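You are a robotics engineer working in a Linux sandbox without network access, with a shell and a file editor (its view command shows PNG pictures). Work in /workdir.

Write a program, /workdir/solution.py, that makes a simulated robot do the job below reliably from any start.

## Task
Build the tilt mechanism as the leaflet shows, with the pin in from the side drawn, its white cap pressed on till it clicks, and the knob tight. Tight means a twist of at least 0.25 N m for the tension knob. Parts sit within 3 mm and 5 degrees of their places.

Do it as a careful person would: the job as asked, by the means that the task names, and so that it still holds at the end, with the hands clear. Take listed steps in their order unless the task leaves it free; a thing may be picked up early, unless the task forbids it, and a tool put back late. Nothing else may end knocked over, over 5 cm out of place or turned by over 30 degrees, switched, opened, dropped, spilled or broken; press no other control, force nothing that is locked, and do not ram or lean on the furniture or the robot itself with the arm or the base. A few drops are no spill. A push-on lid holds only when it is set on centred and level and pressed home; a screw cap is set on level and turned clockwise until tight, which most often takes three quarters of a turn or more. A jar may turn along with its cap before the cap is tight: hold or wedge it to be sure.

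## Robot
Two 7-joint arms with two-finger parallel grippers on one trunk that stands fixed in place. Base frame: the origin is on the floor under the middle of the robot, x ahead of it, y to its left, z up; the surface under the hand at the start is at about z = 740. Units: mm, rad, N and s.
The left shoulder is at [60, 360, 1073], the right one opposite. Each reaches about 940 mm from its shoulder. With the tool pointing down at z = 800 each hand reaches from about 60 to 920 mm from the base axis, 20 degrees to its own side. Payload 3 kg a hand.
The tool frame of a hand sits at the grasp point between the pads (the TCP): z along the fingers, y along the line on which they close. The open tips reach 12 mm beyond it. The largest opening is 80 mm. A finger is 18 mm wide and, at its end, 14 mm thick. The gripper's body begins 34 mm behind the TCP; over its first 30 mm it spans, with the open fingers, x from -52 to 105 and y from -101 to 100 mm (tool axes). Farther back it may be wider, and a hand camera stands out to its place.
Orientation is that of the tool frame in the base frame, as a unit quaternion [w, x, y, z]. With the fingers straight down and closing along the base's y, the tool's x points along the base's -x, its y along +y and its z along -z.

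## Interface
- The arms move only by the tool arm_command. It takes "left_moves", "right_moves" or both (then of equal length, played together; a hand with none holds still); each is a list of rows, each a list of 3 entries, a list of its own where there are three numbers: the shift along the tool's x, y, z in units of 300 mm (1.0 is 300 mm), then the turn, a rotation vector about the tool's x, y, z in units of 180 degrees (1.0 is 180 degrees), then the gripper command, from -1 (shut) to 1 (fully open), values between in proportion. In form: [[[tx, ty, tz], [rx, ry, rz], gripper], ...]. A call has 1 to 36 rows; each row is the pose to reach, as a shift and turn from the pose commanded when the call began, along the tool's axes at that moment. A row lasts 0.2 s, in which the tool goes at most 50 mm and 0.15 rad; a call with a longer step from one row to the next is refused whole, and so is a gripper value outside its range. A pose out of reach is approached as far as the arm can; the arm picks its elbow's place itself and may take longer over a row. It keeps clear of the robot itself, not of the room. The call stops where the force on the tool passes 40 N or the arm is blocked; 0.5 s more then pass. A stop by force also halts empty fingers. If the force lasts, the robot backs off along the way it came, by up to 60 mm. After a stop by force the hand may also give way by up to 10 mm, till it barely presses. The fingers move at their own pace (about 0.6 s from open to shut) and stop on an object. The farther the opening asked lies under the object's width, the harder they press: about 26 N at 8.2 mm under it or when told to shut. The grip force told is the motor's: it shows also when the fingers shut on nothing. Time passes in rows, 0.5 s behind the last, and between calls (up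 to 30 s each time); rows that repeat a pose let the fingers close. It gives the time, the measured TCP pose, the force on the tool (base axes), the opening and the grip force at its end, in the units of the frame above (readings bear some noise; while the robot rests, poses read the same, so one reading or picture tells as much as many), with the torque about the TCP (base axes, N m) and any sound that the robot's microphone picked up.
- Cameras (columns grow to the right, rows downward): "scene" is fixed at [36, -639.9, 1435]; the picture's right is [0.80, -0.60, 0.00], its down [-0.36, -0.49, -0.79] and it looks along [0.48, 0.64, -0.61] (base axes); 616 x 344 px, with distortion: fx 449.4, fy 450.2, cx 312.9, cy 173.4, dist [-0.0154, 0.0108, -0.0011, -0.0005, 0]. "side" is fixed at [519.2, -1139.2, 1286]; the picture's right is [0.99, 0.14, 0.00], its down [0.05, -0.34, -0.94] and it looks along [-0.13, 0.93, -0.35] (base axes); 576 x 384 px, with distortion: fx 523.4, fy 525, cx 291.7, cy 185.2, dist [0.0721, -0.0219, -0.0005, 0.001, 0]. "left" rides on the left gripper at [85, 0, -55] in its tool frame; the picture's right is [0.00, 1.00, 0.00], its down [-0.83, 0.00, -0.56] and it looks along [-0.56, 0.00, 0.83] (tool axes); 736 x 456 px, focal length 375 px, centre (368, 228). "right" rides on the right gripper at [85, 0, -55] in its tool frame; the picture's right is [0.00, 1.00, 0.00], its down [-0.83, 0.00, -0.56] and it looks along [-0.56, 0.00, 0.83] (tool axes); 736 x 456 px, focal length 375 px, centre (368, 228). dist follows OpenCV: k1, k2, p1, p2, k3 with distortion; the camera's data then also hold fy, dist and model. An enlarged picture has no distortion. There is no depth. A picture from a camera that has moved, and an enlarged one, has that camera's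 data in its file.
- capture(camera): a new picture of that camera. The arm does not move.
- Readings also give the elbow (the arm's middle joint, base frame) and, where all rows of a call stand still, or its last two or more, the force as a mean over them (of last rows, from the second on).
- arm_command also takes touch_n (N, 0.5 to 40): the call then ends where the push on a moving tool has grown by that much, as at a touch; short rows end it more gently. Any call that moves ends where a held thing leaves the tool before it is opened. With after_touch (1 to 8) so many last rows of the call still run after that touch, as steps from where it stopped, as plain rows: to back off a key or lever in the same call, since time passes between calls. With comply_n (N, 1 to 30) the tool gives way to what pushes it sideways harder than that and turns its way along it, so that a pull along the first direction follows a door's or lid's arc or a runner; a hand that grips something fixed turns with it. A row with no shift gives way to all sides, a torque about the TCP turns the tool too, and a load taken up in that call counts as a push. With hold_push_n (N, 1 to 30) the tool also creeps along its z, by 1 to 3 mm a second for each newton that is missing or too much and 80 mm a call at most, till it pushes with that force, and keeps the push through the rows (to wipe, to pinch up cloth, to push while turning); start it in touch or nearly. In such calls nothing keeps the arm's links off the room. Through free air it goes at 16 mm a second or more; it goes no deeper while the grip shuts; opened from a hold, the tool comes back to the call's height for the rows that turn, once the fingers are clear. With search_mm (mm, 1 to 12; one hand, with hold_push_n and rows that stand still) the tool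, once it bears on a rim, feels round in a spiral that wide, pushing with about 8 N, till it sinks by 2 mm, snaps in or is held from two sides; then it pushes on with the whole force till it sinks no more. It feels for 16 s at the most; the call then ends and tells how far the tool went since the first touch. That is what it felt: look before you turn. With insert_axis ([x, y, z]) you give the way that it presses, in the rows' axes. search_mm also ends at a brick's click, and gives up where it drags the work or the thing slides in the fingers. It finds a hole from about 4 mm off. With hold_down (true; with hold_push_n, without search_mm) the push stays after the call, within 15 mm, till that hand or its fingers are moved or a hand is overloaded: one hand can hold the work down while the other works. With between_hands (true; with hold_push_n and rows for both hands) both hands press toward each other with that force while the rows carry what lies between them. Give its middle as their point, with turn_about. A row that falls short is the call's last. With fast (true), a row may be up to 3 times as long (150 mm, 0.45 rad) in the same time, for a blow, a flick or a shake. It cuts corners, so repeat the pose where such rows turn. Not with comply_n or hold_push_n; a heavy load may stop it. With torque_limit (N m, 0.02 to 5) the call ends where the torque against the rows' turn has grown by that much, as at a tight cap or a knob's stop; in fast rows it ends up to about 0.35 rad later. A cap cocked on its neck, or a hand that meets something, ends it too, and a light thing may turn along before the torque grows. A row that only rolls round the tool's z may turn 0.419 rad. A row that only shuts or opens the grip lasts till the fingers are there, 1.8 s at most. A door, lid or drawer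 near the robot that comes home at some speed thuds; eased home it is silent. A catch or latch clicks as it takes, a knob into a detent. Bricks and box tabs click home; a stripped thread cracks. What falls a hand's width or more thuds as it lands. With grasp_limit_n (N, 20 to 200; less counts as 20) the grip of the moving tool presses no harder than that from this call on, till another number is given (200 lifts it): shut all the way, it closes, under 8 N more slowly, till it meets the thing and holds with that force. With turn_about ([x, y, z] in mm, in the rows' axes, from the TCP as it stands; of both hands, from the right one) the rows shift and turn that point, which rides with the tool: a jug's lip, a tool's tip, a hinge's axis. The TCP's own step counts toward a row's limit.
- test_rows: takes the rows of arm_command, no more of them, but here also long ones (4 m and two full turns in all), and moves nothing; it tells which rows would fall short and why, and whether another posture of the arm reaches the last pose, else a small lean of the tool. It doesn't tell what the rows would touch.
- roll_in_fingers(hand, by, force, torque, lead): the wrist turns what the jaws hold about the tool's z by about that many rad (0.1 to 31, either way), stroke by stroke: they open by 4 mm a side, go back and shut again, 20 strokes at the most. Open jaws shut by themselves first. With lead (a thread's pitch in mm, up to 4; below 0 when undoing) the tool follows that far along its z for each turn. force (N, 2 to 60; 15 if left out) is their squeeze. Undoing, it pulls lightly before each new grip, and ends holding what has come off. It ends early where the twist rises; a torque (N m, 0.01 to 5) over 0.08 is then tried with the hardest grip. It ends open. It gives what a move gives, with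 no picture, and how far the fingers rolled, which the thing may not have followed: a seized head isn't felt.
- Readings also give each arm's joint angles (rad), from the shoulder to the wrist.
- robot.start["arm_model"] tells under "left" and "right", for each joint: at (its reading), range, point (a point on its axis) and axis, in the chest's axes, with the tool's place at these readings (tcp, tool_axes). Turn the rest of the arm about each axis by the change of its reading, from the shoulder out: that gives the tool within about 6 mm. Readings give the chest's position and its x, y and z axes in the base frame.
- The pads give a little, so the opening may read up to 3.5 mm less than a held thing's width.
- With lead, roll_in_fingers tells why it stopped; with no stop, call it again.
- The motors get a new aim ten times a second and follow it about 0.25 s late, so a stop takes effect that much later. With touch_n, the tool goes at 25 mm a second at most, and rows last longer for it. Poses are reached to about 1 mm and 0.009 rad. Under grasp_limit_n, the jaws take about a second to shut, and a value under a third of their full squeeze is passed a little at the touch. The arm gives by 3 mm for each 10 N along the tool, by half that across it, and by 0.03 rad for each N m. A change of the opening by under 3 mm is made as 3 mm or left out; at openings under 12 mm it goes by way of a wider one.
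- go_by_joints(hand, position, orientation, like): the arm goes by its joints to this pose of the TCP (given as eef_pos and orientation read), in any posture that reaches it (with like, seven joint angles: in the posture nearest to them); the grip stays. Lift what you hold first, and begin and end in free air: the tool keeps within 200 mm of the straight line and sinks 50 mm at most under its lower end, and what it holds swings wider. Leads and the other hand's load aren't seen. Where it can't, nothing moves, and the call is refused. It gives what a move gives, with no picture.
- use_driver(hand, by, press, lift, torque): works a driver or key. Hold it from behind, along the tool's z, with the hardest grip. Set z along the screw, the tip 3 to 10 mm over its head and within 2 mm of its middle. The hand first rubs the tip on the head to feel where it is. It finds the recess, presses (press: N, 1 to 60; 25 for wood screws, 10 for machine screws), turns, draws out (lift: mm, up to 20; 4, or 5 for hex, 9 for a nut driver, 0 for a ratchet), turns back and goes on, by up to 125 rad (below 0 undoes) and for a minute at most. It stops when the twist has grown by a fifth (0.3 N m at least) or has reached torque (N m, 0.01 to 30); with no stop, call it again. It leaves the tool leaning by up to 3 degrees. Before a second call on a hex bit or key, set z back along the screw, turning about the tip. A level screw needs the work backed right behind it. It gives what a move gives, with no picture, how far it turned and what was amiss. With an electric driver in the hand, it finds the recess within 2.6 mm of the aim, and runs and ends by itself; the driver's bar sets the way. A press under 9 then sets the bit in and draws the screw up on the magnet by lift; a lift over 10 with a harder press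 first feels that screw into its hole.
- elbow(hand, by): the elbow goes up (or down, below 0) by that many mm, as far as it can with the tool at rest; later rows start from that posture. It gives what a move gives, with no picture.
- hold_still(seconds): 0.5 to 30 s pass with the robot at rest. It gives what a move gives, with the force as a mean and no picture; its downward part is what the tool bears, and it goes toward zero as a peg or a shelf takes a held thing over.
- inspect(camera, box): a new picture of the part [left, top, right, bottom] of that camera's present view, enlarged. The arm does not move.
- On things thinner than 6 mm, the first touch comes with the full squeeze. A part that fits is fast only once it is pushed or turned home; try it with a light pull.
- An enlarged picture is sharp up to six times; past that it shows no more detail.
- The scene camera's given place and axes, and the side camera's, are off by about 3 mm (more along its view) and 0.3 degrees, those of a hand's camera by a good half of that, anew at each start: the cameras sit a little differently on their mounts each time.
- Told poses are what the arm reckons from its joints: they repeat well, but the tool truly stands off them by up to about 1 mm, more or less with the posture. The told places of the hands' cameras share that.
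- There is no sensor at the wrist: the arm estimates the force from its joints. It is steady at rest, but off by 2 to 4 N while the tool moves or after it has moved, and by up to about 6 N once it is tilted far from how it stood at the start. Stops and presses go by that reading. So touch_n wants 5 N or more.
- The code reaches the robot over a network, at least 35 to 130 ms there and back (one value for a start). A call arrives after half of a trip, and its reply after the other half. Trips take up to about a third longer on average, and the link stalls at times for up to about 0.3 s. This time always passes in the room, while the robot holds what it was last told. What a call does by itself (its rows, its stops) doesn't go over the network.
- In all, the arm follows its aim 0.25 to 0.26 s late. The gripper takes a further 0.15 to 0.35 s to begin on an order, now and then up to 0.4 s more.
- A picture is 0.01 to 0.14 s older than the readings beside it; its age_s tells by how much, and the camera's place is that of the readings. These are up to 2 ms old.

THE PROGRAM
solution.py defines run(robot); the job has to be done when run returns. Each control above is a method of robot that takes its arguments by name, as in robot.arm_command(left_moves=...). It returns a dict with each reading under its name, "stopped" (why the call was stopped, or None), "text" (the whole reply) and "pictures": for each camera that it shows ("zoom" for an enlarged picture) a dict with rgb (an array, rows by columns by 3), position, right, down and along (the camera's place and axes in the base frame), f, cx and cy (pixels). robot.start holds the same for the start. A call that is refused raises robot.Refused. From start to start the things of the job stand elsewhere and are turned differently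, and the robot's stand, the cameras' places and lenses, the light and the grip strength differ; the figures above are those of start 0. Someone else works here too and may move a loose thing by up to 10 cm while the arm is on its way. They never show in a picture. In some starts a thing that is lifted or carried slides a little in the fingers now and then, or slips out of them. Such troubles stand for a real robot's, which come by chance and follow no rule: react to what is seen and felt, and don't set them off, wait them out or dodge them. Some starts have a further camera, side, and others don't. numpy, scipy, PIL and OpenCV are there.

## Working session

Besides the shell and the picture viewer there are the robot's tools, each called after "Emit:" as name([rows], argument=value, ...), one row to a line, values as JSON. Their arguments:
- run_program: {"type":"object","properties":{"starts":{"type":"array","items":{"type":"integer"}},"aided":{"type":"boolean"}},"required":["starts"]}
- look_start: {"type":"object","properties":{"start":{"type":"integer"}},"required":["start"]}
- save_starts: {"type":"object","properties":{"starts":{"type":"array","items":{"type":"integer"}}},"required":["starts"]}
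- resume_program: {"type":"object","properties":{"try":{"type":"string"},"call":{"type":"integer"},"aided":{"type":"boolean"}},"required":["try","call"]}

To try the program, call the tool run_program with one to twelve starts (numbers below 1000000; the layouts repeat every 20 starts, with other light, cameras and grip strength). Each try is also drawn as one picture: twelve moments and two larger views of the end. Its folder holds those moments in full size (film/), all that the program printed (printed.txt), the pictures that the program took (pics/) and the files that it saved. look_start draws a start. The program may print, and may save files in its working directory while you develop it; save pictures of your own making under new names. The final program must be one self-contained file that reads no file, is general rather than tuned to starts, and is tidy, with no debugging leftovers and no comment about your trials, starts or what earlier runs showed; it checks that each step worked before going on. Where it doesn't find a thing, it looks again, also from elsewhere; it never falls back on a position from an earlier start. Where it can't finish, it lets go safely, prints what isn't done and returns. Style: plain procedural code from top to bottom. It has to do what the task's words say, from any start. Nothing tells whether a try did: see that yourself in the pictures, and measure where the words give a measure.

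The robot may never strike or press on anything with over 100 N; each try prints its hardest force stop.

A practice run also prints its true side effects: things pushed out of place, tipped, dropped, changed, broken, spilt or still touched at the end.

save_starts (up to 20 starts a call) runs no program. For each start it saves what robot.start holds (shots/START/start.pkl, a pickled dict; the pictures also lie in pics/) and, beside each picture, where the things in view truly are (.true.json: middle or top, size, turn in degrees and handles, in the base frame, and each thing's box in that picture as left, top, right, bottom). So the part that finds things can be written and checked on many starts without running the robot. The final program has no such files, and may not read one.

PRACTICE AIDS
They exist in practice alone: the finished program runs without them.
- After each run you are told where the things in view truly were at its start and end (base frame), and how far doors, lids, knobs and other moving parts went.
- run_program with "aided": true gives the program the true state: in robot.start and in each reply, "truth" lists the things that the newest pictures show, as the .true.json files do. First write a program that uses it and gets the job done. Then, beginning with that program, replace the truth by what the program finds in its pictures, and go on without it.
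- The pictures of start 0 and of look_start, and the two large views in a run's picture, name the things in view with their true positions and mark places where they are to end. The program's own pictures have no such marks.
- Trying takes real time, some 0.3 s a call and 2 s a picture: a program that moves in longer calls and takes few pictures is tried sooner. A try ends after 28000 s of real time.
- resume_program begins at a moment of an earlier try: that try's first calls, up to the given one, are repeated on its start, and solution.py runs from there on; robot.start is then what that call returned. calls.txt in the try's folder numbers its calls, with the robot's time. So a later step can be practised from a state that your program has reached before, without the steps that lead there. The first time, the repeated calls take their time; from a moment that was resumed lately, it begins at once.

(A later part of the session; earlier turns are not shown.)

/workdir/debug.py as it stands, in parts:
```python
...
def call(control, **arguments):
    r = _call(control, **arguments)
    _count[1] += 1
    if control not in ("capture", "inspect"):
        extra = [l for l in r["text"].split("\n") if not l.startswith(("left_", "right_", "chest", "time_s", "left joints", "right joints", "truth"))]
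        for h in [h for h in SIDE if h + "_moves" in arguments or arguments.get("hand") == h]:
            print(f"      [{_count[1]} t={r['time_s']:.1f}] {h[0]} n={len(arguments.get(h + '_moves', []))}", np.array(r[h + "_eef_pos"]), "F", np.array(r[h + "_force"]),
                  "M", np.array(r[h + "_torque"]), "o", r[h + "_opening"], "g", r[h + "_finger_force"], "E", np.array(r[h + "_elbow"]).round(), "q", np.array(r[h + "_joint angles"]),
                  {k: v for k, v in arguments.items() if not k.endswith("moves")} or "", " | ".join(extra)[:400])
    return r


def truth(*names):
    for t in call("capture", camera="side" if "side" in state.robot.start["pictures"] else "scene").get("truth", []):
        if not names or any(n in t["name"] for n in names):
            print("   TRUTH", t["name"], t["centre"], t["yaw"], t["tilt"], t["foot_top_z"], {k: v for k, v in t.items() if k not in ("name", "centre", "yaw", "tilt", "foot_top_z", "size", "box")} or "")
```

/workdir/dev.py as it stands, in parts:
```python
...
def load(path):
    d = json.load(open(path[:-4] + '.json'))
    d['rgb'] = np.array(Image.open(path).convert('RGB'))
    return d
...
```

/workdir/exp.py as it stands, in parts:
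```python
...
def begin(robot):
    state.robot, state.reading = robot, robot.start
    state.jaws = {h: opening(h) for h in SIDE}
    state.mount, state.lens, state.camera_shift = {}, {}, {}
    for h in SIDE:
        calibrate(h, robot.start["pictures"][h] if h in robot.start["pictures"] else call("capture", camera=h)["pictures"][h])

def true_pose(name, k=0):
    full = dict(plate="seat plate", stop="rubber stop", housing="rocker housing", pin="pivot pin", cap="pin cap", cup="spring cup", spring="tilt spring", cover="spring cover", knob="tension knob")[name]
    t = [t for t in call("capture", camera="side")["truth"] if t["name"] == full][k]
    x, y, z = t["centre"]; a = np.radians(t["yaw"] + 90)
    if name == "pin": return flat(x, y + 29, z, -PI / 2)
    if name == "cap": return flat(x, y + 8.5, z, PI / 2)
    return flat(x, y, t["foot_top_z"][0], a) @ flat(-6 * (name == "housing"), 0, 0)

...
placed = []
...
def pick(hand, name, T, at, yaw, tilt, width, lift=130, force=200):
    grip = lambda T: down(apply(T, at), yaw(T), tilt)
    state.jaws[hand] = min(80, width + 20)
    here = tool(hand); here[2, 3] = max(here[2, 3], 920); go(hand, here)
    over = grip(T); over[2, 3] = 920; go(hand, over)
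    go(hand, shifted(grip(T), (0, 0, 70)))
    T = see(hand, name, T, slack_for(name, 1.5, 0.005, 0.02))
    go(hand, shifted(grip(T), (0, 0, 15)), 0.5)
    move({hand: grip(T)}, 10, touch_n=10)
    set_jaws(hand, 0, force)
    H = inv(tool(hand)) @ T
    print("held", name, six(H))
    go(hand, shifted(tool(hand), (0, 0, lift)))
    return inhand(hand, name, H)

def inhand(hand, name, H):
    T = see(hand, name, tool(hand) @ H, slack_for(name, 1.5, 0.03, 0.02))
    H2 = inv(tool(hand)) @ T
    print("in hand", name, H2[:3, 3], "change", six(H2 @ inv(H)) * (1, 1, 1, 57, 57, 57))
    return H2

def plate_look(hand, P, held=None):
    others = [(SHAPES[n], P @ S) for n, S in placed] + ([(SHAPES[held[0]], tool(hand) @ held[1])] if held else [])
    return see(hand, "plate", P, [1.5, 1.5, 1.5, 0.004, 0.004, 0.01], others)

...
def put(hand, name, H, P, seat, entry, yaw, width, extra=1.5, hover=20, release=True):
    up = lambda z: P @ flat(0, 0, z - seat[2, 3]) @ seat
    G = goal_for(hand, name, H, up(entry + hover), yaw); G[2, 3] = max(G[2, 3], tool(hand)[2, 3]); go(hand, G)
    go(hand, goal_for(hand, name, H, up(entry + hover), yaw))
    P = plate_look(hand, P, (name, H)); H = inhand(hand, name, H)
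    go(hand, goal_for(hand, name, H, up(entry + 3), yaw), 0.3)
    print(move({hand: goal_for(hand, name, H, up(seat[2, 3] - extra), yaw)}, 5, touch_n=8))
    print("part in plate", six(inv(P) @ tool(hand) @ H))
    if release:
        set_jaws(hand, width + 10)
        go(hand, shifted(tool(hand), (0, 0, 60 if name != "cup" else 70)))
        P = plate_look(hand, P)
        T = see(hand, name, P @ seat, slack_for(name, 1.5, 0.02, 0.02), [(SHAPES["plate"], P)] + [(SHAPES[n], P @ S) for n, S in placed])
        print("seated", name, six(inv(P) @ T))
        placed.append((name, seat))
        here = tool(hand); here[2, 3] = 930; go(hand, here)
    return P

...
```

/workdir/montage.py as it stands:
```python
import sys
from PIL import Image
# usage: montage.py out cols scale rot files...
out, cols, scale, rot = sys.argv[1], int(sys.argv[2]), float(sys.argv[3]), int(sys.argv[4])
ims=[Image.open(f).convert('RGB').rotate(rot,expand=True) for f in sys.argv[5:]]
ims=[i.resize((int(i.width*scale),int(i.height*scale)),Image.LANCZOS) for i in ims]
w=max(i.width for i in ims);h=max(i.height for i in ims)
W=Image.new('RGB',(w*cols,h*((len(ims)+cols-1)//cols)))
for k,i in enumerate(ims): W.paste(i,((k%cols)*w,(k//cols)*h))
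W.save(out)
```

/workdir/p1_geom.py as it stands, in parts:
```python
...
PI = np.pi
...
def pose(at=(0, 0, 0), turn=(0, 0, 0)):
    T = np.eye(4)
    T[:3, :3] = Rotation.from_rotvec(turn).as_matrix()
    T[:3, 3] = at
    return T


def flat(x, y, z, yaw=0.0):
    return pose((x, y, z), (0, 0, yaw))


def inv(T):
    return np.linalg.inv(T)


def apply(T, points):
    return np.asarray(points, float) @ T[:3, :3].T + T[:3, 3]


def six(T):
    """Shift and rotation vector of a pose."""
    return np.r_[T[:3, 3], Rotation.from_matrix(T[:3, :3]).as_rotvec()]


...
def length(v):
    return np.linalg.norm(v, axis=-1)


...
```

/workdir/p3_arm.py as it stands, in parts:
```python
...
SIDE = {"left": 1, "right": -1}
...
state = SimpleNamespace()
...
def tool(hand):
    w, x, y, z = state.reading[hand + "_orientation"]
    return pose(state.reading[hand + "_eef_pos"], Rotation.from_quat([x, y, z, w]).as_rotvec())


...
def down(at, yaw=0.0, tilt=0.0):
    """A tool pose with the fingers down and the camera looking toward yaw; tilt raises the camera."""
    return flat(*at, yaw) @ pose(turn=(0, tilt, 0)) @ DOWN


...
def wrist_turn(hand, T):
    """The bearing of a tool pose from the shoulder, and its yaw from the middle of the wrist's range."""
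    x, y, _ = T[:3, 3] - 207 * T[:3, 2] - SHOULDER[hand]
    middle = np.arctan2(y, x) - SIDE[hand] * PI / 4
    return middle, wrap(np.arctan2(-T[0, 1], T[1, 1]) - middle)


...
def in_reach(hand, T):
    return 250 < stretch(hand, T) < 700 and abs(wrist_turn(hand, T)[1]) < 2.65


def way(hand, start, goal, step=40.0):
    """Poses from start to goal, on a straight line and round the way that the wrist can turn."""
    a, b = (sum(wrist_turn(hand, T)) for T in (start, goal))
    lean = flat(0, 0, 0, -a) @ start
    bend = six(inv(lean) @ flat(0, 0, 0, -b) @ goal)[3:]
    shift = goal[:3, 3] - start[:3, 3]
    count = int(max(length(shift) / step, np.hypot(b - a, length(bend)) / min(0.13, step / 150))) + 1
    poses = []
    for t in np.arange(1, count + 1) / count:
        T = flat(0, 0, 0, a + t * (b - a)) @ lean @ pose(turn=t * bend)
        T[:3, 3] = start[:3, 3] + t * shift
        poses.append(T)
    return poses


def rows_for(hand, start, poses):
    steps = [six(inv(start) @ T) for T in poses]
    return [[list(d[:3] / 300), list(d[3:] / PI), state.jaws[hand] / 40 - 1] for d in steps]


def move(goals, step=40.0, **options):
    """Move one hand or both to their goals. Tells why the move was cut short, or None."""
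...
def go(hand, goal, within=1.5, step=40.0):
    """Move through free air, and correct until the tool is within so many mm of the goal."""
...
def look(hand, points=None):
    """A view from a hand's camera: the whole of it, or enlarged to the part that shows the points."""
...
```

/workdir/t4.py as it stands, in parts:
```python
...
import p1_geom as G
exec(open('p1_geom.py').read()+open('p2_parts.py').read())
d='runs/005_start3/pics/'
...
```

```bash
cd /workdir && sed -e "s/F \[[^]]*\] M \[[^]]*\] o [0-9.]* g [0-9.]*//" -e "s/'position.*'like'/like/" -e 's/np.float64//g' runs/010_start2/printed.txt | cut -c1-170
```

```text
   fit 001 other share 0.73 at [ 511.64  391.39 1090.18] yaw -179.9 moved [-0.84 -0.21 -2.28  0.14 -0.03 -0.09]
   fit 002 other share 0.72 at [ 583.04 -128.15 1043.64] yaw -179.9 moved [-0.44 -0.85 -2.04  0.14  0.   -0.06]
---- (600, -360, 930) 0 0
      [1 t=1.9] r n=0 [ 599.6 -360.3  930.3]  E [ 195. -341. 1370.] q [ 0.36  0.18 -0.36  2.25  0.1   0.72 -0.07] {'hand': 'right', like: [(0.0), 0.3, 0, 1.9, 0, 1.2, (-0
      [2 t=2.6] r n=1 [ 599.8 -359.8  930.2]  E [ 195. -340. 1370.] q [ 0.36  0.18 -0.36  2.25  0.1   0.72 -0.07]  
      [3 t=5.1] r n=10 [ 599.9 -359.5  930. ]  E [ 195. -340. 1370.] q [ 0.36  0.18 -0.36  2.25  0.1   0.72 -0.07]  
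      [4 t=11.7] r n=30 [ 599.9 -359.6  930. ]  E [ 195. -340. 1370.] q [ 0.36  0.18 -0.36  2.25  0.1   0.72 -0.07]  
      [5 t=12.8] r n=3 [ 600.  -361.1  820.3]  E [ 261. -323. 1328.] q [ 0.29  0.43 -0.27  2.25  0.24  0.49 -0.17]  
      [6 t=19.3] r n=30 [ 599.5 -360.9  819.8]  E [ 261. -323. 1328.] q [ 0.29  0.43 -0.27  2.25  0.24  0.49 -0.17]  
      [7 t=20.2] r n=0 [ 599.5 -360.9  819.8]  E [ 261. -323. 1328.] q [ 0.29  0.43 -0.27  2.25  0.24  0.49 -0.17] {'hand': 'right', 'by': 100} right hand out of reach, a
      [8 t=22.7] r n=10 [ 599.5 -360.9  819.8]  E [ 261. -323. 1328.] q [ 0.29  0.43 -0.27  2.25  0.24  0.49 -0.17]  
      [9 t=24.0] r n=3 [ 600.7 -359.2  930.4]  E [ 197. -340. 1369.] q [ 0.35  0.19 -0.35  2.24  0.09  0.73 -0.06]  
---- (600, -360, 930) 1.5707963267948966 0
      [10 t=26.6] r n=0 [ 600.1 -360.4  929.9]  E [ 196. -380. 1369.] q [-0.36  0.18  0.36  2.24 -0.1   0.72 -1.5 ] {'hand': 'right', like: [(0.0), 0.3, 0, 1.9, 0, 1.2, (
      [11 t=27.4] r n=1 [ 600.1 -360.3  930. ]  E [ 196. -380. 1369.] q [-0.36  0.18  0.36  2.24 -0.1   0.72 -1.5 ]  
      [12 t=29.9] r n=10 [ 600.1 -360.3  929.9]  E [ 196. -380. 1369.] q [-0.36  0.18  0.36  2.24 -0.1   0.72 -1.5 ]  
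      [13 t=36.5] r n=30 [ 600.1 -360.3  930. ]  E [ 196. -380. 1369.] q [-0.36  0.18  0.36  2.24 -0.1   0.72 -1.5 ]  
      [14 t=37.6] r n=3 [ 599.3 -359.5  820.8]  E [ 261. -398. 1328.] q [-0.3   0.43  0.28  2.25 -0.25  0.5  -1.39]  
      [15 t=44.1] r n=30 [ 599.2 -359.6  819.8]  E [ 261. -398. 1327.] q [-0.3   0.43  0.28  2.25 -0.25  0.49 -1.39]  
      [16 t=45.0] r n=0 [ 599.3 -359.7  819.8]  E [ 261. -398. 1327.] q [-0.3   0.43  0.28  2.25 -0.25  0.49 -1.39] {'hand': 'right', 'by': 100} right hand out of reach, 
      [17 t=47.5] r n=10 [ 599.2 -359.6  819.8]  E [ 261. -398. 1327.] q [-0.3   0.43  0.28  2.25 -0.25  0.49 -1.39]  
      [18 t=48.6] r n=3 [ 600.8 -360.   930.4]  E [ 196. -380. 1369.] q [-0.36  0.19  0.36  2.24 -0.1   0.73 -1.5 ]  
---- (600, -360, 930) 1.5707963267948966 -0.33
      [19 t=50.0] r n=0 [ 600.2 -359.5  929.9]  E [ 201. -385. 1367.] q [-0.31  0.2   0.24  2.22  0.4   0.8  -1.94] {'hand': 'right', like: [(-0.12358346845356738), 0.3, 
      [20 t=50.8] r n=1 [ 600.3 -359.8  929.8]  E [ 201. -385. 1367.] q [-0.31  0.2   0.24  2.22  0.4   0.8  -1.94]  
      [21 t=53.3] r n=10 [ 600.3 -359.8  929.8]  E [ 201. -385. 1367.] q [-0.31  0.2   0.24  2.22  0.4   0.8  -1.94]  
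      [22 t=59.9] r n=30 [ 600.3 -359.8  929.8]  E [ 201. -385. 1367.] q [-0.31  0.2   0.24  2.22  0.4   0.8  -1.94]  
      [23 t=61.0] r n=3 [ 600.3 -360.6  820.1]  E [ 264. -403. 1325.] q [-0.31  0.44  0.25  2.21  0.43  0.57 -2.02]  
      [24 t=67.5] r n=30 [ 599.4 -360.4  820. ]  E [ 263. -403. 1325.] q [-0.31  0.44  0.25  2.22  0.43  0.56 -2.02]  
      [25 t=68.4] r n=0 [ 599.4 -360.4  820. ]  E [ 263. -403. 1325.] q [-0.31  0.44  0.25  2.22  0.43  0.56 -2.02] {'hand': 'right', 'by': 100} right hand out of reach, 
      [26 t=70.9] r n=10 [ 599.4 -360.4  820. ]  E [ 263. -403. 1325.] q [-0.31  0.44  0.25  2.22  0.43  0.56 -2.02]  
      [27 t=72.0] r n=3 [ 599.4 -359.9  930.1]  E [ 199. -384. 1367.] q [-0.32  0.2   0.25  2.22  0.39  0.79 -1.92]  
---- (600, -360, 930) -1.5707963267948966 0
      [28 t=77.3] r n=0 [ 599.9 -359.8  929.6]  E [ 196. -339. 1369.] q [ 0.38  0.19 -0.38  2.24  0.11  0.73  1.49] {'hand': 'right', like: [(0.0), 0.3, 0, 1.9, 0, 1.2, (
      [29 t=78.1] r n=1 [ 599.9 -359.9  929.6]  E [ 196. -339. 1369.] q [ 0.38  0.19 -0.38  2.24  0.11  0.73  1.49]  
      [30 t=80.6] r n=10 [ 599.9 -359.9  929.6]  E [ 196. -339. 1369.] q [ 0.38  0.19 -0.38  2.24  0.11  0.73  1.49]  
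      [31 t=87.2] r n=30 [ 599.9 -359.9  929.6]  E [ 196. -339. 1369.] q [ 0.38  0.19 -0.38  2.24  0.11  0.73  1.49]  
      [32 t=88.3] r n=3 [ 600.3 -360.6  820.9]  E [ 261. -319. 1327.] q [ 0.32  0.43 -0.3   2.24  0.26  0.5   1.39]  
      [33 t=94.8] r n=30 [ 599.9 -360.4  820.6]  E [ 261. -319. 1327.] q [ 0.32  0.43 -0.3   2.25  0.26  0.5   1.39]  
      [34 t=95.7] r n=0 [ 599.9 -360.4  820.6]  E [ 261. -319. 1327.] q [ 0.32  0.43 -0.3   2.25  0.26  0.5   1.39] {'hand': 'right', 'by': 100} right hand out of reach, 
      [35 t=98.2] r n=10 [ 599.9 -360.4  820.6]  E [ 261. -319. 1327.] q [ 0.32  0.43 -0.3   2.25  0.26  0.5   1.39]  
      [36 t=99.3] r n=3 [ 599.4 -360.2  929.6]  E [ 195. -339. 1369.] q [ 0.39  0.18 -0.39  2.25  0.1   0.72  1.5 ]  
---- (600, -360, 930) 3 0
      [37 t=106.0] r n=0 [ 599.5 -360.3  930. ]  E [ 195. -372. 1370.] q [-0.23  0.18  0.23  2.25 -0.06  0.72 -2.96] {'hand': 'right', like: [(0.0), 0.3, 0, 1.9, 0, 1.2, 
      [38 t=106.8] r n=1 [ 599.5 -360.1  930.1]  E [ 195. -372. 1370.] q [-0.23  0.18  0.23  2.25 -0.06  0.72 -2.96]  
      [39 t=109.3] r n=10 [ 599.5 -360.1  930.1]  E [ 195. -372. 1370.] q [-0.23  0.18  0.23  2.25 -0.06  0.72 -2.96]  
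      [40 t=115.8] r n=30 [ 599.4 -360.1  930.1]  E [ 195. -372. 1370.] q [-0.23  0.18  0.23  2.25 -0.06  0.72 -2.96]  
      [41 t=117.1] r n=3 [ 600.5 -360.7  820. ]  E [ 262. -384. 1329.] q [-0.19  0.42  0.17  2.25 -0.17  0.49 -2.88]  
      [42 t=123.7] r n=30 [ 600.5 -360.5  820.1]  E [ 262. -384. 1329.] q [-0.19  0.42  0.18  2.25 -0.17  0.49 -2.88]  
      [43 t=124.5] r n=0 [ 600.5 -360.5  820.1]  E [ 262. -384. 1329.] q [-0.19  0.42  0.18  2.25 -0.17  0.49 -2.88] {'hand': 'right', 'by': 100} right hand out of reach,
      [44 t=127.0] r n=10 [ 600.5 -360.5  820.1]  E [ 262. -384. 1329.] q [-0.19  0.42  0.18  2.25 -0.17  0.49 -2.88]  
      [45 t=128.2] r n=3 [ 600.  -360.4  929.9]  E [ 195. -373. 1370.] q [-0.25  0.18  0.25  2.25 -0.06  0.72 -2.96]  
---- (450, -360, 930) 1.5707963267948966 -0.33
      [46 t=130.0] r n=0 [ 449.9 -360.1  930.3]  E [  82. -338. 1398.] q [-0.45 -0.21  0.37  2.69  0.59  0.77 -2.12] {'hand': 'right', like: [(-0.17032563287658498), 0.3,
      [47 t=130.8] r n=1 [ 450.2 -360.1  930.2]  E [  82. -338. 1398.] q [-0.45 -0.21  0.37  2.69  0.59  0.77 -2.12]  
      [48 t=133.3] r n=10 [ 450.2 -360.1  930.2]  E [  82. -338. 1398.] q [-0.45 -0.21  0.37  2.69  0.59  0.77 -2.12]  
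      [49 t=139.8] r n=30 [ 450.2 -360.1  930.2]  E [  82. -338. 1398.] q [-0.45 -0.21  0.37  2.69  0.59  0.77 -2.12]  
      [50 t=141.1] r n=3 [ 450.2 -359.   819.5]  E [ 186. -382. 1373.] q [-0.41  0.15  0.37  2.68  0.73  0.43 -2.3 ]  
      [51 t=147.7] r n=30 [ 450.  -358.9  819.8]  E [ 186. -382. 1374.] q [-0.41  0.15  0.37  2.68  0.73  0.43 -2.3 ]  
      [52 t=148.5] r n=0 [ 450.  -359.   819.8]  E [ 186. -382. 1374.] q [-0.41  0.15  0.37  2.68  0.73  0.43 -2.3 ] {'hand': 'right', 'by': 100} right hand out of reach,
      [53 t=151.0] r n=10 [ 450.  -359.   819.8]  E [ 186. -382. 1374.] q [-0.41  0.15  0.37  2.68  0.73  0.43 -2.3 ]  
      [54 t=152.2] r n=3 [ 449.6 -360.5  929.6]  E [  81. -335. 1398.] q [-0.48 -0.21  0.39  2.7   0.61  0.77 -2.14]  
---- (350, -360, 930) 1.5707963267948966 -0.33
      [55 t=153.5] r n=0 [ 349.5 -360.2  929.7]  E [ -17. -273. 1378.] q [-0.53 -0.58  0.45  2.98  0.75  0.91 -2.25] {'hand': 'right', like: [(-0.22730241719459676), 0.3,
      [56 t=154.2] r n=1 [ 349.8 -360.2  929.7]  E [ -16. -273. 1379.] q [-0.53 -0.58  0.45  2.97  0.75  0.91 -2.25]  
      [57 t=156.8] r n=10 [ 349.8 -360.2  929.7]  E [ -16. -274. 1379.] q [-0.53 -0.58  0.45  2.97  0.75  0.91 -2.25]  
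      [58 t=163.3] r n=30 [ 349.8 -360.2  929.7]  E [ -16. -274. 1379.] q [-0.53 -0.58  0.45  2.97  0.75  0.91 -2.25]  
      [59 t=164.4] r n=3 [ 350.4 -359.5  820.5]  E [ 128. -352. 1392.] q [-0.46 -0.05  0.47  2.95  1.01  0.42 -2.53]  
      [60 t=170.9] r n=30 [ 350.4 -359.8  820. ]  E [ 128. -352. 1392.] q [-0.46 -0.05  0.47  2.95  1.01  0.42 -2.53]  
      [61 t=171.8] r n=0 [ 350.4 -359.8  820. ]  E [ 128. -352. 1392.] q [-0.46 -0.05  0.47  2.95  1.01  0.42 -2.53] {'hand': 'right', 'by': 100} right hand out of reach,
      [62 t=174.3] r n=10 [ 350.4 -359.8  820. ]  E [ 128. -352. 1392.] q [-0.46 -0.05  0.47  2.95  1.01  0.42 -2.53]  
      [63 t=175.5] r n=3 [ 349.7 -360.6  929.7]  E [ -17. -273. 1378.] q [-0.53 -0.58  0.45  2.98  0.75  0.91 -2.25]  
---- (350, -360, 930) -1.5707963267948966 0
      [64 t=180.7] r n=0 [ 350.1 -359.9  930.1]  E [ -43. -217. 1348.] q [-0.61 -0.73  0.78  3.    0.69  0.84  1.1 ] {'hand': 'right', like: [(0.0), 0.3, 0, 1.9, 0, 1.2, 
      [65 t=181.4] r n=1 [ 350.1 -360.   930. ]  E [ -43. -217. 1348.] q [-0.61 -0.73  0.78  3.    0.69  0.84  1.09]  
      [66 t=183.9] r n=10 [ 350.1 -360.   930. ]  E [ -43. -217. 1348.] q [-0.61 -0.73  0.78  3.    0.69  0.84  1.09]  
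      [67 t=190.5] r n=30 [ 350.1 -360.   930. ]  E [ -43. -217. 1348.] q [-0.61 -0.73  0.78  3.    0.69  0.84  1.09]  
      [68 t=191.7] r n=3 [ 350.5 -360.1  820.2]  E [ 121. -318. 1391.] q [-0.93 -0.11  1.1   3.03  0.55  0.19  1.21]  
      [69 t=198.3] r n=30 [ 350.5 -360.1  820.2]  E [ 121. -319. 1391.] q [-0.93 -0.11  1.1   3.03  0.54  0.18  1.21]  
      [70 t=199.1] r n=0 [ 350.5 -360.1  820.2]  E [ 121. -319. 1391.] q [-0.93 -0.11  1.1   3.03  0.54  0.18  1.21] {'hand': 'right', 'by': 100} right hand out of reach,
      [71 t=201.7] r n=10 [ 350.5 -360.1  820.2]  E [ 121. -319. 1391.] q [-0.93 -0.11  1.1   3.03  0.54  0.18  1.21]  
      [72 t=202.8] r n=3 [ 349.5 -359.4  929.6]  E [ -45. -213. 1345.] q [-0.62 -0.74  0.8   3.    0.71  0.84  1.09]  
```

```bash
cd /workdir && python - <<'E'
s=open('p1_geom.py').read()
s=s.replace("T[:3, :3] = Rotation.from_rotvec(turn).as_matrix()","T[:3, :3] = cv2.Rodrigues(np.array(turn, float))[0]")
open('p1_geom.py','w').write(s)
s=open('p3_arm.py').read()
s=s.replace('''def way(hand''','''def posture(hand, goal):
    """The joint angles for a tool pose with the elbow upright, or None where the arm has none."""
    arm = {key: np.array(value, float) for key, value in state.robot.start["arm_model"][hand].items()}
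    middle, turn = wrist_turn(hand, goal)
    q = np.array([-SIDE[hand] * middle - PI / 4, 0.3, 0, 2.0, 0, 0.8, SIDE[hand] * turn - PI / 4])
    for _ in range(12):
        T, axes, points = pose(state.robot.start["chest position"]), [], []
        for point, axis, angle in zip(arm["point"], arm["axis"], q - arm["at"]):
            axes.append(T[:3, :3] @ axis)
            points.append(apply(T, point))
            T = T @ pose(point, axis * angle) @ pose(-point)
        at, R = apply(T, arm["tcp"]), T[:3, :3] @ arm["tool_axes"].T
        miss = np.r_[goal[:3, 3] - at, 200 * np.cross(R.T, goal[:3, :3].T).sum(0)]
        if length(miss) < 1:
            return q if ((q > arm["range"][:, 0] + 0.12) & (q < arm["range"][:, 1] - 0.12)).all() else None
        slope = np.c_[np.cross(axes, at - np.array(points)), 400 * np.array(axes)] * (np.arange(7) != 2)[:, None]
        q += np.clip(np.linalg.solve(slope @ slope.T + np.eye(7), slope @ miss), -0.5, 0.5)
    return None


def raise_elbow(hand):
    """In free air, bring an elbow that has drifted sideways back upright."""
    q = posture(hand, tool(hand))
    if q is not None and abs(state.reading[hand + "_joint angles"][2]) > 0.3:
        call("go_by_joints", hand=hand, position=state.reading[hand + "_eef_pos"],
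             orientation=state.reading[hand + "_orientation"], like=q.tolist())


def way(hand''')
open('p3_arm.py','w').write(s)
s=open('exp.py').read()
s=s.replace("over[2, 3] = 920; go(hand, over)","over[2, 3] = 920; raise_elbow(hand); go(hand, over); raise_elbow(hand)")
s=s.replace("tool(hand)[2, 3]); go(hand, G)","tool(hand)[2, 3]); go(hand, G); raise_elbow(hand)")
open('exp.py','w').write(s)
s=open('debug.py').read()
s=s.replace('if not k.endswith("moves")}','if not k.endswith("moves") and k not in ("position", "orientation", "like")}')
open('debug.py','w').write(s)
E
cat > t6.py <<'E'
import pickle,time
exec(open('p1_geom.py').read()+open('p2_parts.py').read()+open('p3_arm.py').read())
np.set_printoptions(precision=2,suppress=True)
state.robot=SimpleNamespace(start=pickle.load(open('shots/3/start.pkl','rb')))
state.reading=state.robot.start
t=time.time()
for h in SIDE:
    print(posture(h,tool(h)), state.reading[h+'_joint angles'])
    for at,yaw,tilt in [((594,393,774),-PI/2,-0.33),((594,393,920),-PI/2,-0.33),((507,-145,777),PI/2,-0.33),((350,-360,820),-PI/2,0),((800,0,780),0,0),((800,0,780),0,-0.3),((265,106,755),0,0),((265,106,920),0,0),((700,150,860),0,0)]:
        T=down(at,yaw,tilt); print(h,at,yaw,tilt,posture(h,T),in_reach(h,T))
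print(time.time()-t)
E
python t6.py
```

```text
[ 0.01 -0.28  0.    2.3   0.    1.12  0.01] [0.009, -0.281, 0.0, 2.3, 0.0, 1.122, 0.009]
left (594, 393, 774) -1.5707963267948966 -0.33 [-0.1   0.54  0.    2.17  0.65  0.56 -2.25] True
left (594, 393, 920) -1.5707963267948966 -0.33 [-0.14  0.21  0.    2.22  0.46  0.81 -2.04] True
left (507, -145, 777) 1.5707963267948966 -0.33 None False
left (350, -360, 820) -1.5707963267948966 0 [ 1.19  1.06  0.    1.05 -0.    1.03 -0.38] True
left (800, 0, 780) 0 0 None False
left (800, 0, 780) 0 -0.3 [ 0.47  1.19  0.    1.   -0.21  0.69  0.62] True
left (265, 106, 755) 0 0 [ 0.89  0.3   0.    2.88  0.   -0.05  0.89] True
left (265, 106, 920) 0 0 None False
left (700, 150, 860) 0 0 [ 0.32  0.64  0.    1.71 -0.    0.79  0.32] True
[ 0.33 -0.03  0.    2.18  0.    0.99  0.33] [0.229, -0.031, 0.101, 2.183, 0.003, 0.99, 0.326]
right (594, 393, 774) -1.5707963267948966 -0.33 None False
right (594, 393, 920) -1.5707963267948966 -0.33 None False
right (507, -145, 777) 1.5707963267948966 -0.33 [ 0.47  0.45  0.    2.36  1.03  0.34 -2.08] True
right (350, -360, 820) -1.5707963267948966 0 None False
right (800, 0, 780) 0 0 None False
right (800, 0, 780) 0 -0.3 [ 0.47  1.19  0.    1.   -0.21  0.69  0.62] True
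right (265, 106, 755) 0 0 [1.16 0.53 0.   2.32 0.   0.3  1.16] True
right (265, 106, 920) 0 0 [1.16 0.12 0.   2.36 0.   0.67 1.16] True
right (700, 150, 860) 0 0 None False
0.03320145606994629
```

```bash
cd /workdir && cat > body.py <<'E'

def run(robot):
    begin(robot)
    placed.extend([("stop", flat(79, 0, 4)), ("stop", flat(-66, 0, 4)), ("housing", flat(0, 0, 14))])
    P = true_pose("plate")
    tilt = -0.33
    Hp = pick("left", "pin", true_pose("pin"), (-12.5, 0, 4), yaw_of, tilt, 18, lift=60)
    seat = lambda out: P @ flat(0, 30 + out, 28, -PI / 2)
    G = seat(85) @ inv(Hp); G[2, 3] = 860; go("left", G); raise_elbow("left")
    P = plate_look("left", P, ("pin", Hp))
    go("left", seat(80) @ inv(Hp))
    P = plate_look("left", P, ("pin", Hp)); Hp = inhand("left", "pin", Hp)
    go("left", seat(75) @ inv(Hp), 0.6)
    look("left"); P = plate_look("left", P, ("pin", Hp))
    print(move({"left": seat(-2) @ inv(Hp)}, 5, touch_n=10))
    print("pin in plate", six(inv(P) @ tool("left") @ Hp))
    look("left"); P = plate_look("left", P, ("pin", Hp))
    truth("pin", "plate", "housing")
    Hc = pick("right", "cap", true_pose("cap"), (-13, 0, 8.5), yaw_of, tilt, 18, lift=60)
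    cseat = lambda out: P @ flat(0, -31 - out, 28, PI / 2)
    G = cseat(60) @ inv(Hc); G[2, 3] = 860; go("right", G); raise_elbow("right")
    go("right", cseat(50) @ inv(Hc))
    look("right"); P = plate_look("right", P, ("cap", Hc)); Hc = inhand("right", "cap", Hc)
    r = call("test_rows", right_moves=rows_for("right", tool("right"), [cseat(o) @ inv(Hc) for o in range(40, -21, -3)]))
    print(r["text"])
E
python - <<'E'
s=open('/workdir/debug.py').read()
s=s.replace('if control not in ("capture", "inspect"):','if control not in ("capture", "inspect", "test_rows"):')
open('/workdir/debug.py','w').write(s)
E
cat p1_geom.py p2_parts.py p3_arm.py exp.py body.py debug.py > solution.py
```

```text
(no output)
```

Emit:
resume_program(try="007_start3", call=112, aided=true)

```text
start 3: the program ran to its end; ended at 172 s after 54 calls; force stops 1, the hardest at 40 N; side effects: tm pin is still touched; picture: runs/011_start3/film.png
truly, at the start (base frame, mm): seat plate middle [585.0, 72.0, 791.0], turned -1.0 degrees; rubber stop middle [474.0, 87.0, 745.0], turned -68.0 degrees; rubber stop middle [499.0, 256.0, 745.0], turned 161.0 degrees; rocker housing middle [713.0, 360.0, 770.0], turned -150.0 degrees; pivot pin middle [594.0, 352.0, 770.0], turned 0.0 degrees; spring cup middle [594.0, -132.0, 745.0], turned -74.0 degrees; tilt spring middle [688.0, -101.0, 760.0], turned 147.0 degrees; spring cover middle [718.0, -166.0, 753.0], turned 88.0 degrees; pin cap middle [507.0, -140.0, 769.0], turned 180.0 degrees; tension knob middle [585.0, -239.0, 754.0], turned 11.0 degrees
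truly, at the end (base frame, mm): seat plate middle [640.0, 49.0, 791.0], turned -90.0 degrees; rubber stop middle [719.0, 49.0, 752.0], turned -70.0 degrees; rubber stop middle [574.0, 49.0, 752.0], turned 161.0 degrees; rocker housing middle [646.0, 49.0, 787.0], turned -90.0 degrees; pivot pin middle [641.0, 51.0, 770.0], turned 0.0 degrees; spring cup middle [594.0, -132.0, 745.0], turned -74.0 degrees; tilt spring middle [688.0, -101.0, 760.0], turned 147.0 degrees; spring cover middle [718.0, -166.0, 753.0], turned 88.0 degrees; pin cap middle [506.0, -139.0, 769.0], turned 179.0 degrees; tension knob middle [585.0, -239.0, 754.0], turned 11.0 degrees; leaflet middle [932.0, -4.0, 873.0], turned -85.0 degrees
0.54  769.31] yaw 89.6 moved [ 0.96  0.39  0.31  0.   -0.01 -0.36]
      [41 t=161.7] r n=2 [ 506.7 -142.5  793.1] F [ 0.9 -0.9 -1.7] M [0.   0.02 0.06] o 38.0 g 0.1 E [ 240. -274. 1332.] q [ 0.43  0.4   0.04  2.38  0.96  0.34 -2.02]  
      [42 t=162.4] r n=1 [ 506.3 -143.8  793. ] F [ 0.8 -0.3 -1.8] M [-0.03  0.14  0.05] o 38.0 g 0.0 E [ 240. -274. 1332.] q [ 0.43  0.4   0.04  2.38  0.97  0.34 -2.02]  
      [43 t=163.2] r n=1 [ 506.2 -143.4  793.1] F [ 0.6 -0.3 -2.1] M [ 0.06  0.14 -0.16] o 38.0 g 0.1 E [ 239. -273. 1332.] q [ 0.44  0.4   0.03  2.38  0.95  0.34 -2.  ]  
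      [44 t=164.0] r n=1 [ 507.3 -144.1  791.8] F [ 0.5 -0.3 -1.8] M [ 0.02  0.09 -0.05] o 38.0 g 0.0 E [ 241. -274. 1331.] q [ 0.43  0.41  0.04  2.38  0.97  0.34 -2.02]  
      [45 t=165.2] r n=2 [ 506.4 -142.8  778.1] F [ 0.   0.  -2.2] M [ 0.05  0.03 -0.04] o 38.0 g 0.1 E [ 250. -270. 1323.] q [ 0.42  0.45  0.05  2.36  0.98  0.33 -2.04] {'touch_n': 10} 
      [46 t=166.3] r n=2 [ 507.8 -142.6  778.3] F [-0.8  0.1 -2. ] M [ 0.04 -0.06 -0.08] o 17.0 g 35.2 E [ 251. -270. 1322.] q [ 0.42  0.45  0.05  2.36  0.99  0.32 -2.04] {'grasp_limit_n': 200} stops so far: 1, the hardest at 40 N | stopped in row 1 (right hand): the force on the tool passed its limit at 40 N (the readings are from after the stop); the commanded pose is now the measured one
held cap [-8.52  1.22 12.4   0.01 -2.81  0.  ]
      [47 t=167.8] r n=2 [ 508.2 -142.3  837.8] F [ 1.2 -0.5 -3.6] M [ 0.06  0.1  -0.07] o 0.0 g 26.8 E [ 209. -287. 1354.] q [ 0.47  0.28 -0.02  2.42  0.82  0.42 -1.87]  stops so far: 1, the hardest at 40 N
   fit 011 cap share 0.20 at [ 507.73 -129.05  830.49] yaw 89.6 moved [ 1.17 -0.71  1.64 -0.    0.4   0.08]
in hand cap [-10.15   0.5   11.22] change [-1.72 -0.73 -1.24 -0.03  0.4  -0.07]
      [49 t=169.5] r n=5 [641.6 -55.9 860.7] F [-1.  -0.1 -2.5] M [-0.01 -0.23 -0.14] o 0.0 g 27.2 E [ 268. -245. 1297.] q [ 0.54  0.56 -0.1   1.88  0.61  0.64 -1.59]  stops so far: 1, the hardest at 40 N
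      [50 t=171.0] r n=3 [641.2 -45.4 779.7] F [ 1.  -0.4 -1.9] M [ 0.05  0.12 -0.04] o 0.0 g 27.3 E [ 310. -249. 1252.] q [ 0.39  0.74  0.09  1.83  0.55  0.48 -1.6 ]  stops so far: 1, the hardest at 40 N
   fit 012 plate share 0.88 at [639.99  50.4  743.18] yaw -0.0 moved [-0.89  1.81 -0.36  0.03 -0.02  0.17]
   fit 013 cap share 0.45 at [641.49 -31.7  773.84] yaw 90.3 moved [ 0.42 -0.85  1.38  0.    0.48  0.1 ]
in hand cap [-10.99  -0.35  10.05] change [-0.94 -0.87 -1.25 -0.03  0.48 -0.09]
every row is in reach
```

```bash
cd /workdir && cut -c1-260 runs/011_start3/printed.txt | head -70; cd runs/011_start3; python ../../montage.py /tmp/m.png 3 0.65 0 fit_00[3-9]*.jpg fit_01*.jpg
```

```text
   fit 001 other share 0.75 at [381.28 418.62 999.59] yaw -179.8 moved [-0.87 -0.48 -0.49 -0.06 -0.02  0.07]
   fit 002 other share 0.77 at [ 378.76 -421.18  999.7 ] yaw -179.9 moved [ 1.15 -1.48  0.2   0.02 -0.03 -0.  ]
      [5 t=125.4] l n=1 [379.3 419.8 999.1] F [-3.7  0.6  0.1] M [-0.03 -0.2  -0.01] o 37.8 g 0.1 E [ -69.  447. 1360.] q [ 0.32 -0.7  -0.54  2.84 -0.41  0.97  0.13]  
      [6 t=127.0] l n=0 [379.  419.8 998.6] F [-2.1 -0.8  1.4] M [ 0.02 -0.28 -0.02] o 37.8 g 0.0 E [ -54.  339. 1378.] q [-0.18 -0.62 -0.01  2.85  0.    0.91 -0.19] {'hand': 'left'} 
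      [7 t=130.3] l n=13 [595.  393.9 920.1] F [-2.2  0.4 -0.6] M [-0.07 -0.26 -0.04] o 37.8 g 0.1 E [ 208.  363. 1364.] q [ 0.13  0.22 -0.27  2.21  0.53  0.84 -2.09]  
      [8 t=131.3] l n=2 [593.  393.9 845.2] F [-2.2  0.8  1.9] M [-0.05 -0.14 -0.1 ] o 37.8 g 0.1 E [ 252.  360. 1337.] q [ 0.09  0.38 -0.22  2.21  0.65  0.71 -2.21]  
      [9 t=132.1] l n=1 [593.9 393.1 843.1] F [-2.3  1.4  1.9] M [-0.11 -0.12 -0.01] o 37.8 g 0.0 E [ 253.  359. 1336.] q [ 0.09  0.38 -0.21  2.21  0.65  0.71 -2.21]  
   fit 003 pin share 0.85 at [595.21 380.3  770.01] yaw -90.0 moved [ 0.7   1.21  0.01  0.    0.02 -0.03]
      [11 t=133.3] l n=2 [596.1 392.5 789.1] F [-2.8 -0.2 -0.7] M [-0.09 -0.1   0.09] o 37.8 g 0.0 E [ 287.  361. 1308.] q [ 0.05  0.51 -0.16  2.16  0.73  0.64 -2.3 ]  
      [12 t=134.1] l n=1 [594.6 392.4 789. ] F [-3.6 -0.6 -1. ] M [ 0.11 -0.16  0.05] o 37.8 g 0.1 E [ 285.  360. 1309.] q [ 0.06  0.51 -0.16  2.18  0.74  0.62 -2.29]  
      [13 t=134.9] l n=1 [594.8 392.5 788.9] F [-3.5 -0.8 -1. ] M [ 0.12 -0.15  0.06] o 37.8 g 0.1 E [ 285.  360. 1309.] q [ 0.06  0.51 -0.16  2.17  0.74  0.62 -2.29]  
      [14 t=135.7] l n=1 [595.5 393.2 789. ] F [-4.8  0.6  0.9] M [ 0.02 -0.12  0.11] o 37.8 g 0.1 E [ 286.  362. 1308.] q [ 0.05  0.51 -0.16  2.17  0.74  0.64 -2.29]  
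      [15 t=136.8] l n=2 [595.4 393.1 773.9] F [-2.7 -0.4  1.2] M [ 0.25 -0.12  0.08] o 37.8 g 0.1 E [ 295.  357. 1300.] q [ 0.07  0.55 -0.17  2.15  0.78  0.61 -2.33] {'touch_n': 10} 
      [16 t=138.4] l n=2 [595.5 393.1 773.9] F [-2.5 -0.6  1.3] M [ 0.23 -0.12  0.09] o 16.8 g 35.5 E [ 295.  357. 1300.] q [ 0.07  0.55 -0.17  2.15  0.78  0.62 -2.33] {'grasp_limit_n': 200} 
held pin [-10.87  -0.29   7.79   0.    -2.81  -0.  ]
      [17 t=139.6] l n=2 [594.8 393.  833.5] F [-2.3 -0.6 -2.4] M [ 0.08  0.05 -0.03] o 16.8 g 35.0 E [ 260.  358. 1332.] q [ 0.1   0.41 -0.21  2.2   0.67  0.7  -2.23]  
   fit 004 pin share 0.95 at [595.35 380.22 829.61] yaw -90.6 moved [-0.02  0.82 -0.02 -0.    0.35 -0.71]
in hand pin [-10.85   0.53   7.8 ] change [-0.02  0.97 -0.05  0.23  0.34  0.67]
      [19 t=141.5] l n=6 [638.6 177.  860.5] F [-2.7  0.8 -1.2] M [-0.11 -0.2  -0.06] o 16.8 g 35.1 E [ 263.  292. 1319.] q [ 0.37  0.46 -0.11  2.04  0.64  0.65 -1.81]  
   fit 005 plate share 0.77 at [640.85  48.17 743.24] yaw -0.2 moved [ 0.85 -0.83  0.24  0.03 -0.08 -0.21]
      [21 t=143.0] l n=3 [640.3 170.  774.5] F [-1.3 -1.4 -1. ] M [0.01 0.04 0.05] o 16.8 g 34.7 E [ 306.  281. 1273.] q [ 0.32  0.66 -0.03  1.97  0.72  0.53 -1.89]  
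   fit 006 plate share 0.81 at [640.99  48.63 743.15] yaw -0.1 moved [ 0.14  0.46 -0.09 -0.01  0.02  0.08]
   fit 007 pin share 0.94 at [640.78 157.49 770.86] yaw -90.1 moved [-0.28 -0.17  0.2   0.    0.    0.06]
in hand pin [-10.64   0.36   7.52] change [ 0.2  -0.18 -0.28 -0.02  0.   -0.06]
      [24 t=144.2] l n=1 [641.3 166.6 774.7] F [-2.5  0.  -1.1] M [ 0.   -0.11  0.  ] o 16.8 g 34.7 E [ 305.  279. 1273.] q [ 0.33  0.66 -0.03  1.97  0.72  0.52 -1.89]  
      [25 t=145.0] l n=1 [639.7 166.3 775.4] F [-3.  -0.6 -0.6] M [-0.03 -0.17 -0.01] o 16.8 g 34.9 E [ 305.  280. 1273.] q [ 0.33  0.65 -0.03  1.97  0.72  0.52 -1.89]  
      [26 t=145.7] l n=1 [641.2 166.7 774.9] F [-3.3 -0.5 -1.3] M [-0.06 -0.23  0.  ] o 16.8 g 35.1 E [ 306.  280. 1273.] q [ 0.32  0.66 -0.03  1.97  0.72  0.52 -1.89]  
      [27 t=146.6] l n=1 [640.9 165.1 775.3] F [-3.5 -0.7 -0.7] M [-0.17 -0.07  0.07] o 16.8 g 35.2 E [ 304.  275. 1272.] q [ 0.35  0.66 -0.06  1.96  0.72  0.54 -1.89]  
   fit 008 plate share 0.81 at [640.9   48.49 743.11] yaw -0.2 moved [-0.09 -0.14 -0.04 -0.03  0.01 -0.07]
      [30 t=150.7] l n=16 [640.8  91.9 774.5] F [-3.8  5.  -0.1] M [0.05 0.06 0.04] o 16.8 g 35.2 E [ 303.  248. 1259.] q [ 0.44  0.71 -0.03  1.88  0.69  0.52 -1.75] {'touch_n': 10} 
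None
pin in plate [ 0.28 30.91 27.69  0.    0.01 -1.57]
   fit 009 plate share 0.79 at [640.87  48.58 743.54] yaw -0.2 moved [-0.03  0.09  0.42 -0.08  0.02  0.  ]
   TRUTH seat plate [640.0, 49.0, 791.0] -90.0 0 [743.0, 839.0] 
   TRUTH rocker housing [646.0, 49.0, 787.0] -90.0 0 [757.0, 817.0] 
   TRUTH pivot pin [641.0, 51.0, 771.0] 1.0 90 [760.0, 781.0] 
   TRUTH pin cap [507.0, -140.0, 769.0] 180.0 90 [758.0, 779.0] 
      [35 t=152.7] r n=1 [ 379.7 -419.3 1000.2] F [-0.1  1.1 -2.5] M [-0.27 -0.18 -0.11] o 38.0 g 0.0 E [ -60. -372. 1376.] q [-0.02 -0.63 -0.17  2.85 -0.13  0.92 -0.08]  
      [36 t=156.6] r n=13 [ 506.9 -146.1  919.3] F [ 0.6 -0.4 -3.2] M [ 0.09  0.12 -0.07] o 38.0 g 0.0 E [ 151. -313. 1383.] q [ 0.75  0.07 -0.35  2.46  0.63  0.57 -1.69]  
      [37 t=157.4] r n=1 [ 507.1 -143.9  920. ] F [ 0.4 -0.8 -3.6] M [ 0.08 -0.12 -0.09] o 38.0 g 0.0 E [ 151. -313. 1383.] q [ 0.76  0.07 -0.35  2.46  0.61  0.58 -1.67]  
      [38 t=159.6] r n=0 [ 507.4 -143.7  920. ] F [ 0.9  0.  -3.1] M [ 0.08  0.2  -0.18] o 38.0 g 0.1 E [ 153. -317. 1383.] q [ 0.52  0.06 -0.11  2.46  0.59  0.57 -1.65] {'hand': 'right'} 
      [39 t=160.5] r n=2 [ 506.5 -145.6  847.3] F [-1.1  0.8 -0.8] M [-0.28 -0.19 -0.13] o 38.0 g 0.1 E [ 201. -290. 1359.] q [ 0.49  0.25 -0.05  2.44  0.8   0.43 -1.85]  
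   fit 010 cap share 0.93 at [ 506.61 -130.54  769.31] yaw 89.6 moved [ 0.96  0.39  0.31  0.   -0.01 -0.36]
      [41 t=161.7] r n=2 [ 506.7 -142.5  793.1] F [ 0.9 -0.9 -1.7] M [0.   0.02 0.06] o 38.0 g 0.1 E [ 240. -274. 1332.] q [ 0.43  0.4   0.04  2.38  0.96  0.34 -2.02]  
      [42 t=162.4] r n=1 [ 506.3 -143.8  793. ] F [ 0.8 -0.3 -1.8] M [-0.03  0.14  0.05] o 38.0 g 0.0 E [ 240. -274. 1332.] q [ 0.43  0.4   0.04  2.38  0.97  0.34 -2.02]  
      [43 t=163.2] r n=1 [ 506.2 -143.4  793.1] F [ 0.6 -0.3 -2.1] M [ 0.06  0.14 -0.16] o 38.0 g 0.1 E [ 239. -273. 1332.] q [ 0.44  0.4   0.03  2.38  0.95  0.34 -2.  ]  
      [44 t=164.0] r n=1 [ 507.3 -144.1  791.8] F [ 0.5 -0.3 -1.8] M [ 0.02  0.09 -0.05] o 38.0 g 0.0 E [ 241. -274. 1331.] q [ 0.43  0.41  0.04  2.38  0.97  0.34 -2.02]  
      [45 t=165.2] r n=2 [ 506.4 -142.8  778.1] F [ 0.   0.  -2.2] M [ 0.05  0.03 -0.04] o 38.0 g 0.1 E [ 250. -270. 1323.] q [ 0.42  0.45  0.05  2.36  0.98  0.33 -2.04] {'touch_n': 10} 
      [46 t=166.3] r n=2 [ 507.8 -142.6  778.3] F [-0.8  0.1 -2. ] M [ 0.04 -0.06 -0.08] o 17.0 g 35.2 E [ 251. -270. 1322.] q [ 0.42  0.45  0.05  2.36  0.99  0.32 -2.04] {'grasp_limit_n': 200} stops so far: 1, the hardest at 40 N | stopped in row 1 (right han
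held cap [-8.52  1.22 12.4   0.01 -2.81  0.  ]
      [47 t=167.8] r n=2 [ 508.2 -142.3  837.8] F [ 1.2 -0.5 -3.6] M [ 0.06  0.1  -0.07] o 0.0 g 26.8 E [ 209. -287. 1354.] q [ 0.47  0.28 -0.02  2.42  0.82  0.42 -1.87]  stops so far: 1, the hardest at 40 N
   fit 011 cap share 0.20 at [ 507.73 -129.05  830.49] yaw 89.6 moved [ 1.17 -0.71  1.64 -0.    0.4   0.08]
in hand cap [-10.15   0.5   11.22] change [-1.72 -0.73 -1.24 -0.03  0.4  -0.07]
      [49 t=169.5] r n=5 [641.6 -55.9 860.7] F [-1.  -0.1 -2.5] M [-0.01 -0.23 -0.14] o 0.0 g 27.2 E [ 268. -245. 1297.] q [ 0.54  0.56 -0.1   1.88  0.61  0.64 -1.59]  stops so far: 1, the hardest at 40 N
      [50 t=171.0] r n=3 [641.2 -45.4 779.7] F [ 1.  -0.4 -1.9] M [ 0.05  0.12 -0.04] o 0.0 g 27.3 E [ 310. -249. 1252.] q [ 0.39  0.74  0.09  1.83  0.55  0.48 -1.6 ]  stops so far: 1, the hardest at 40 N
   fit 012 plate share 0.88 at [639.99  50.4  743.18] yaw -0.0 moved [-0.89  1.81 -0.36  0.03 -0.02  0.17]
   fit 013 cap share 0.45 at [641.49 -31.7  773.84] yaw 90.3 moved [ 0.42 -0.85  1.38  0.    0.48  0.1 ]
in hand cap [-10.99  -0.35  10.05] change [-0.94 -0.87 -1.25 -0.03  0.48 -0.09]
every row is in reach
```

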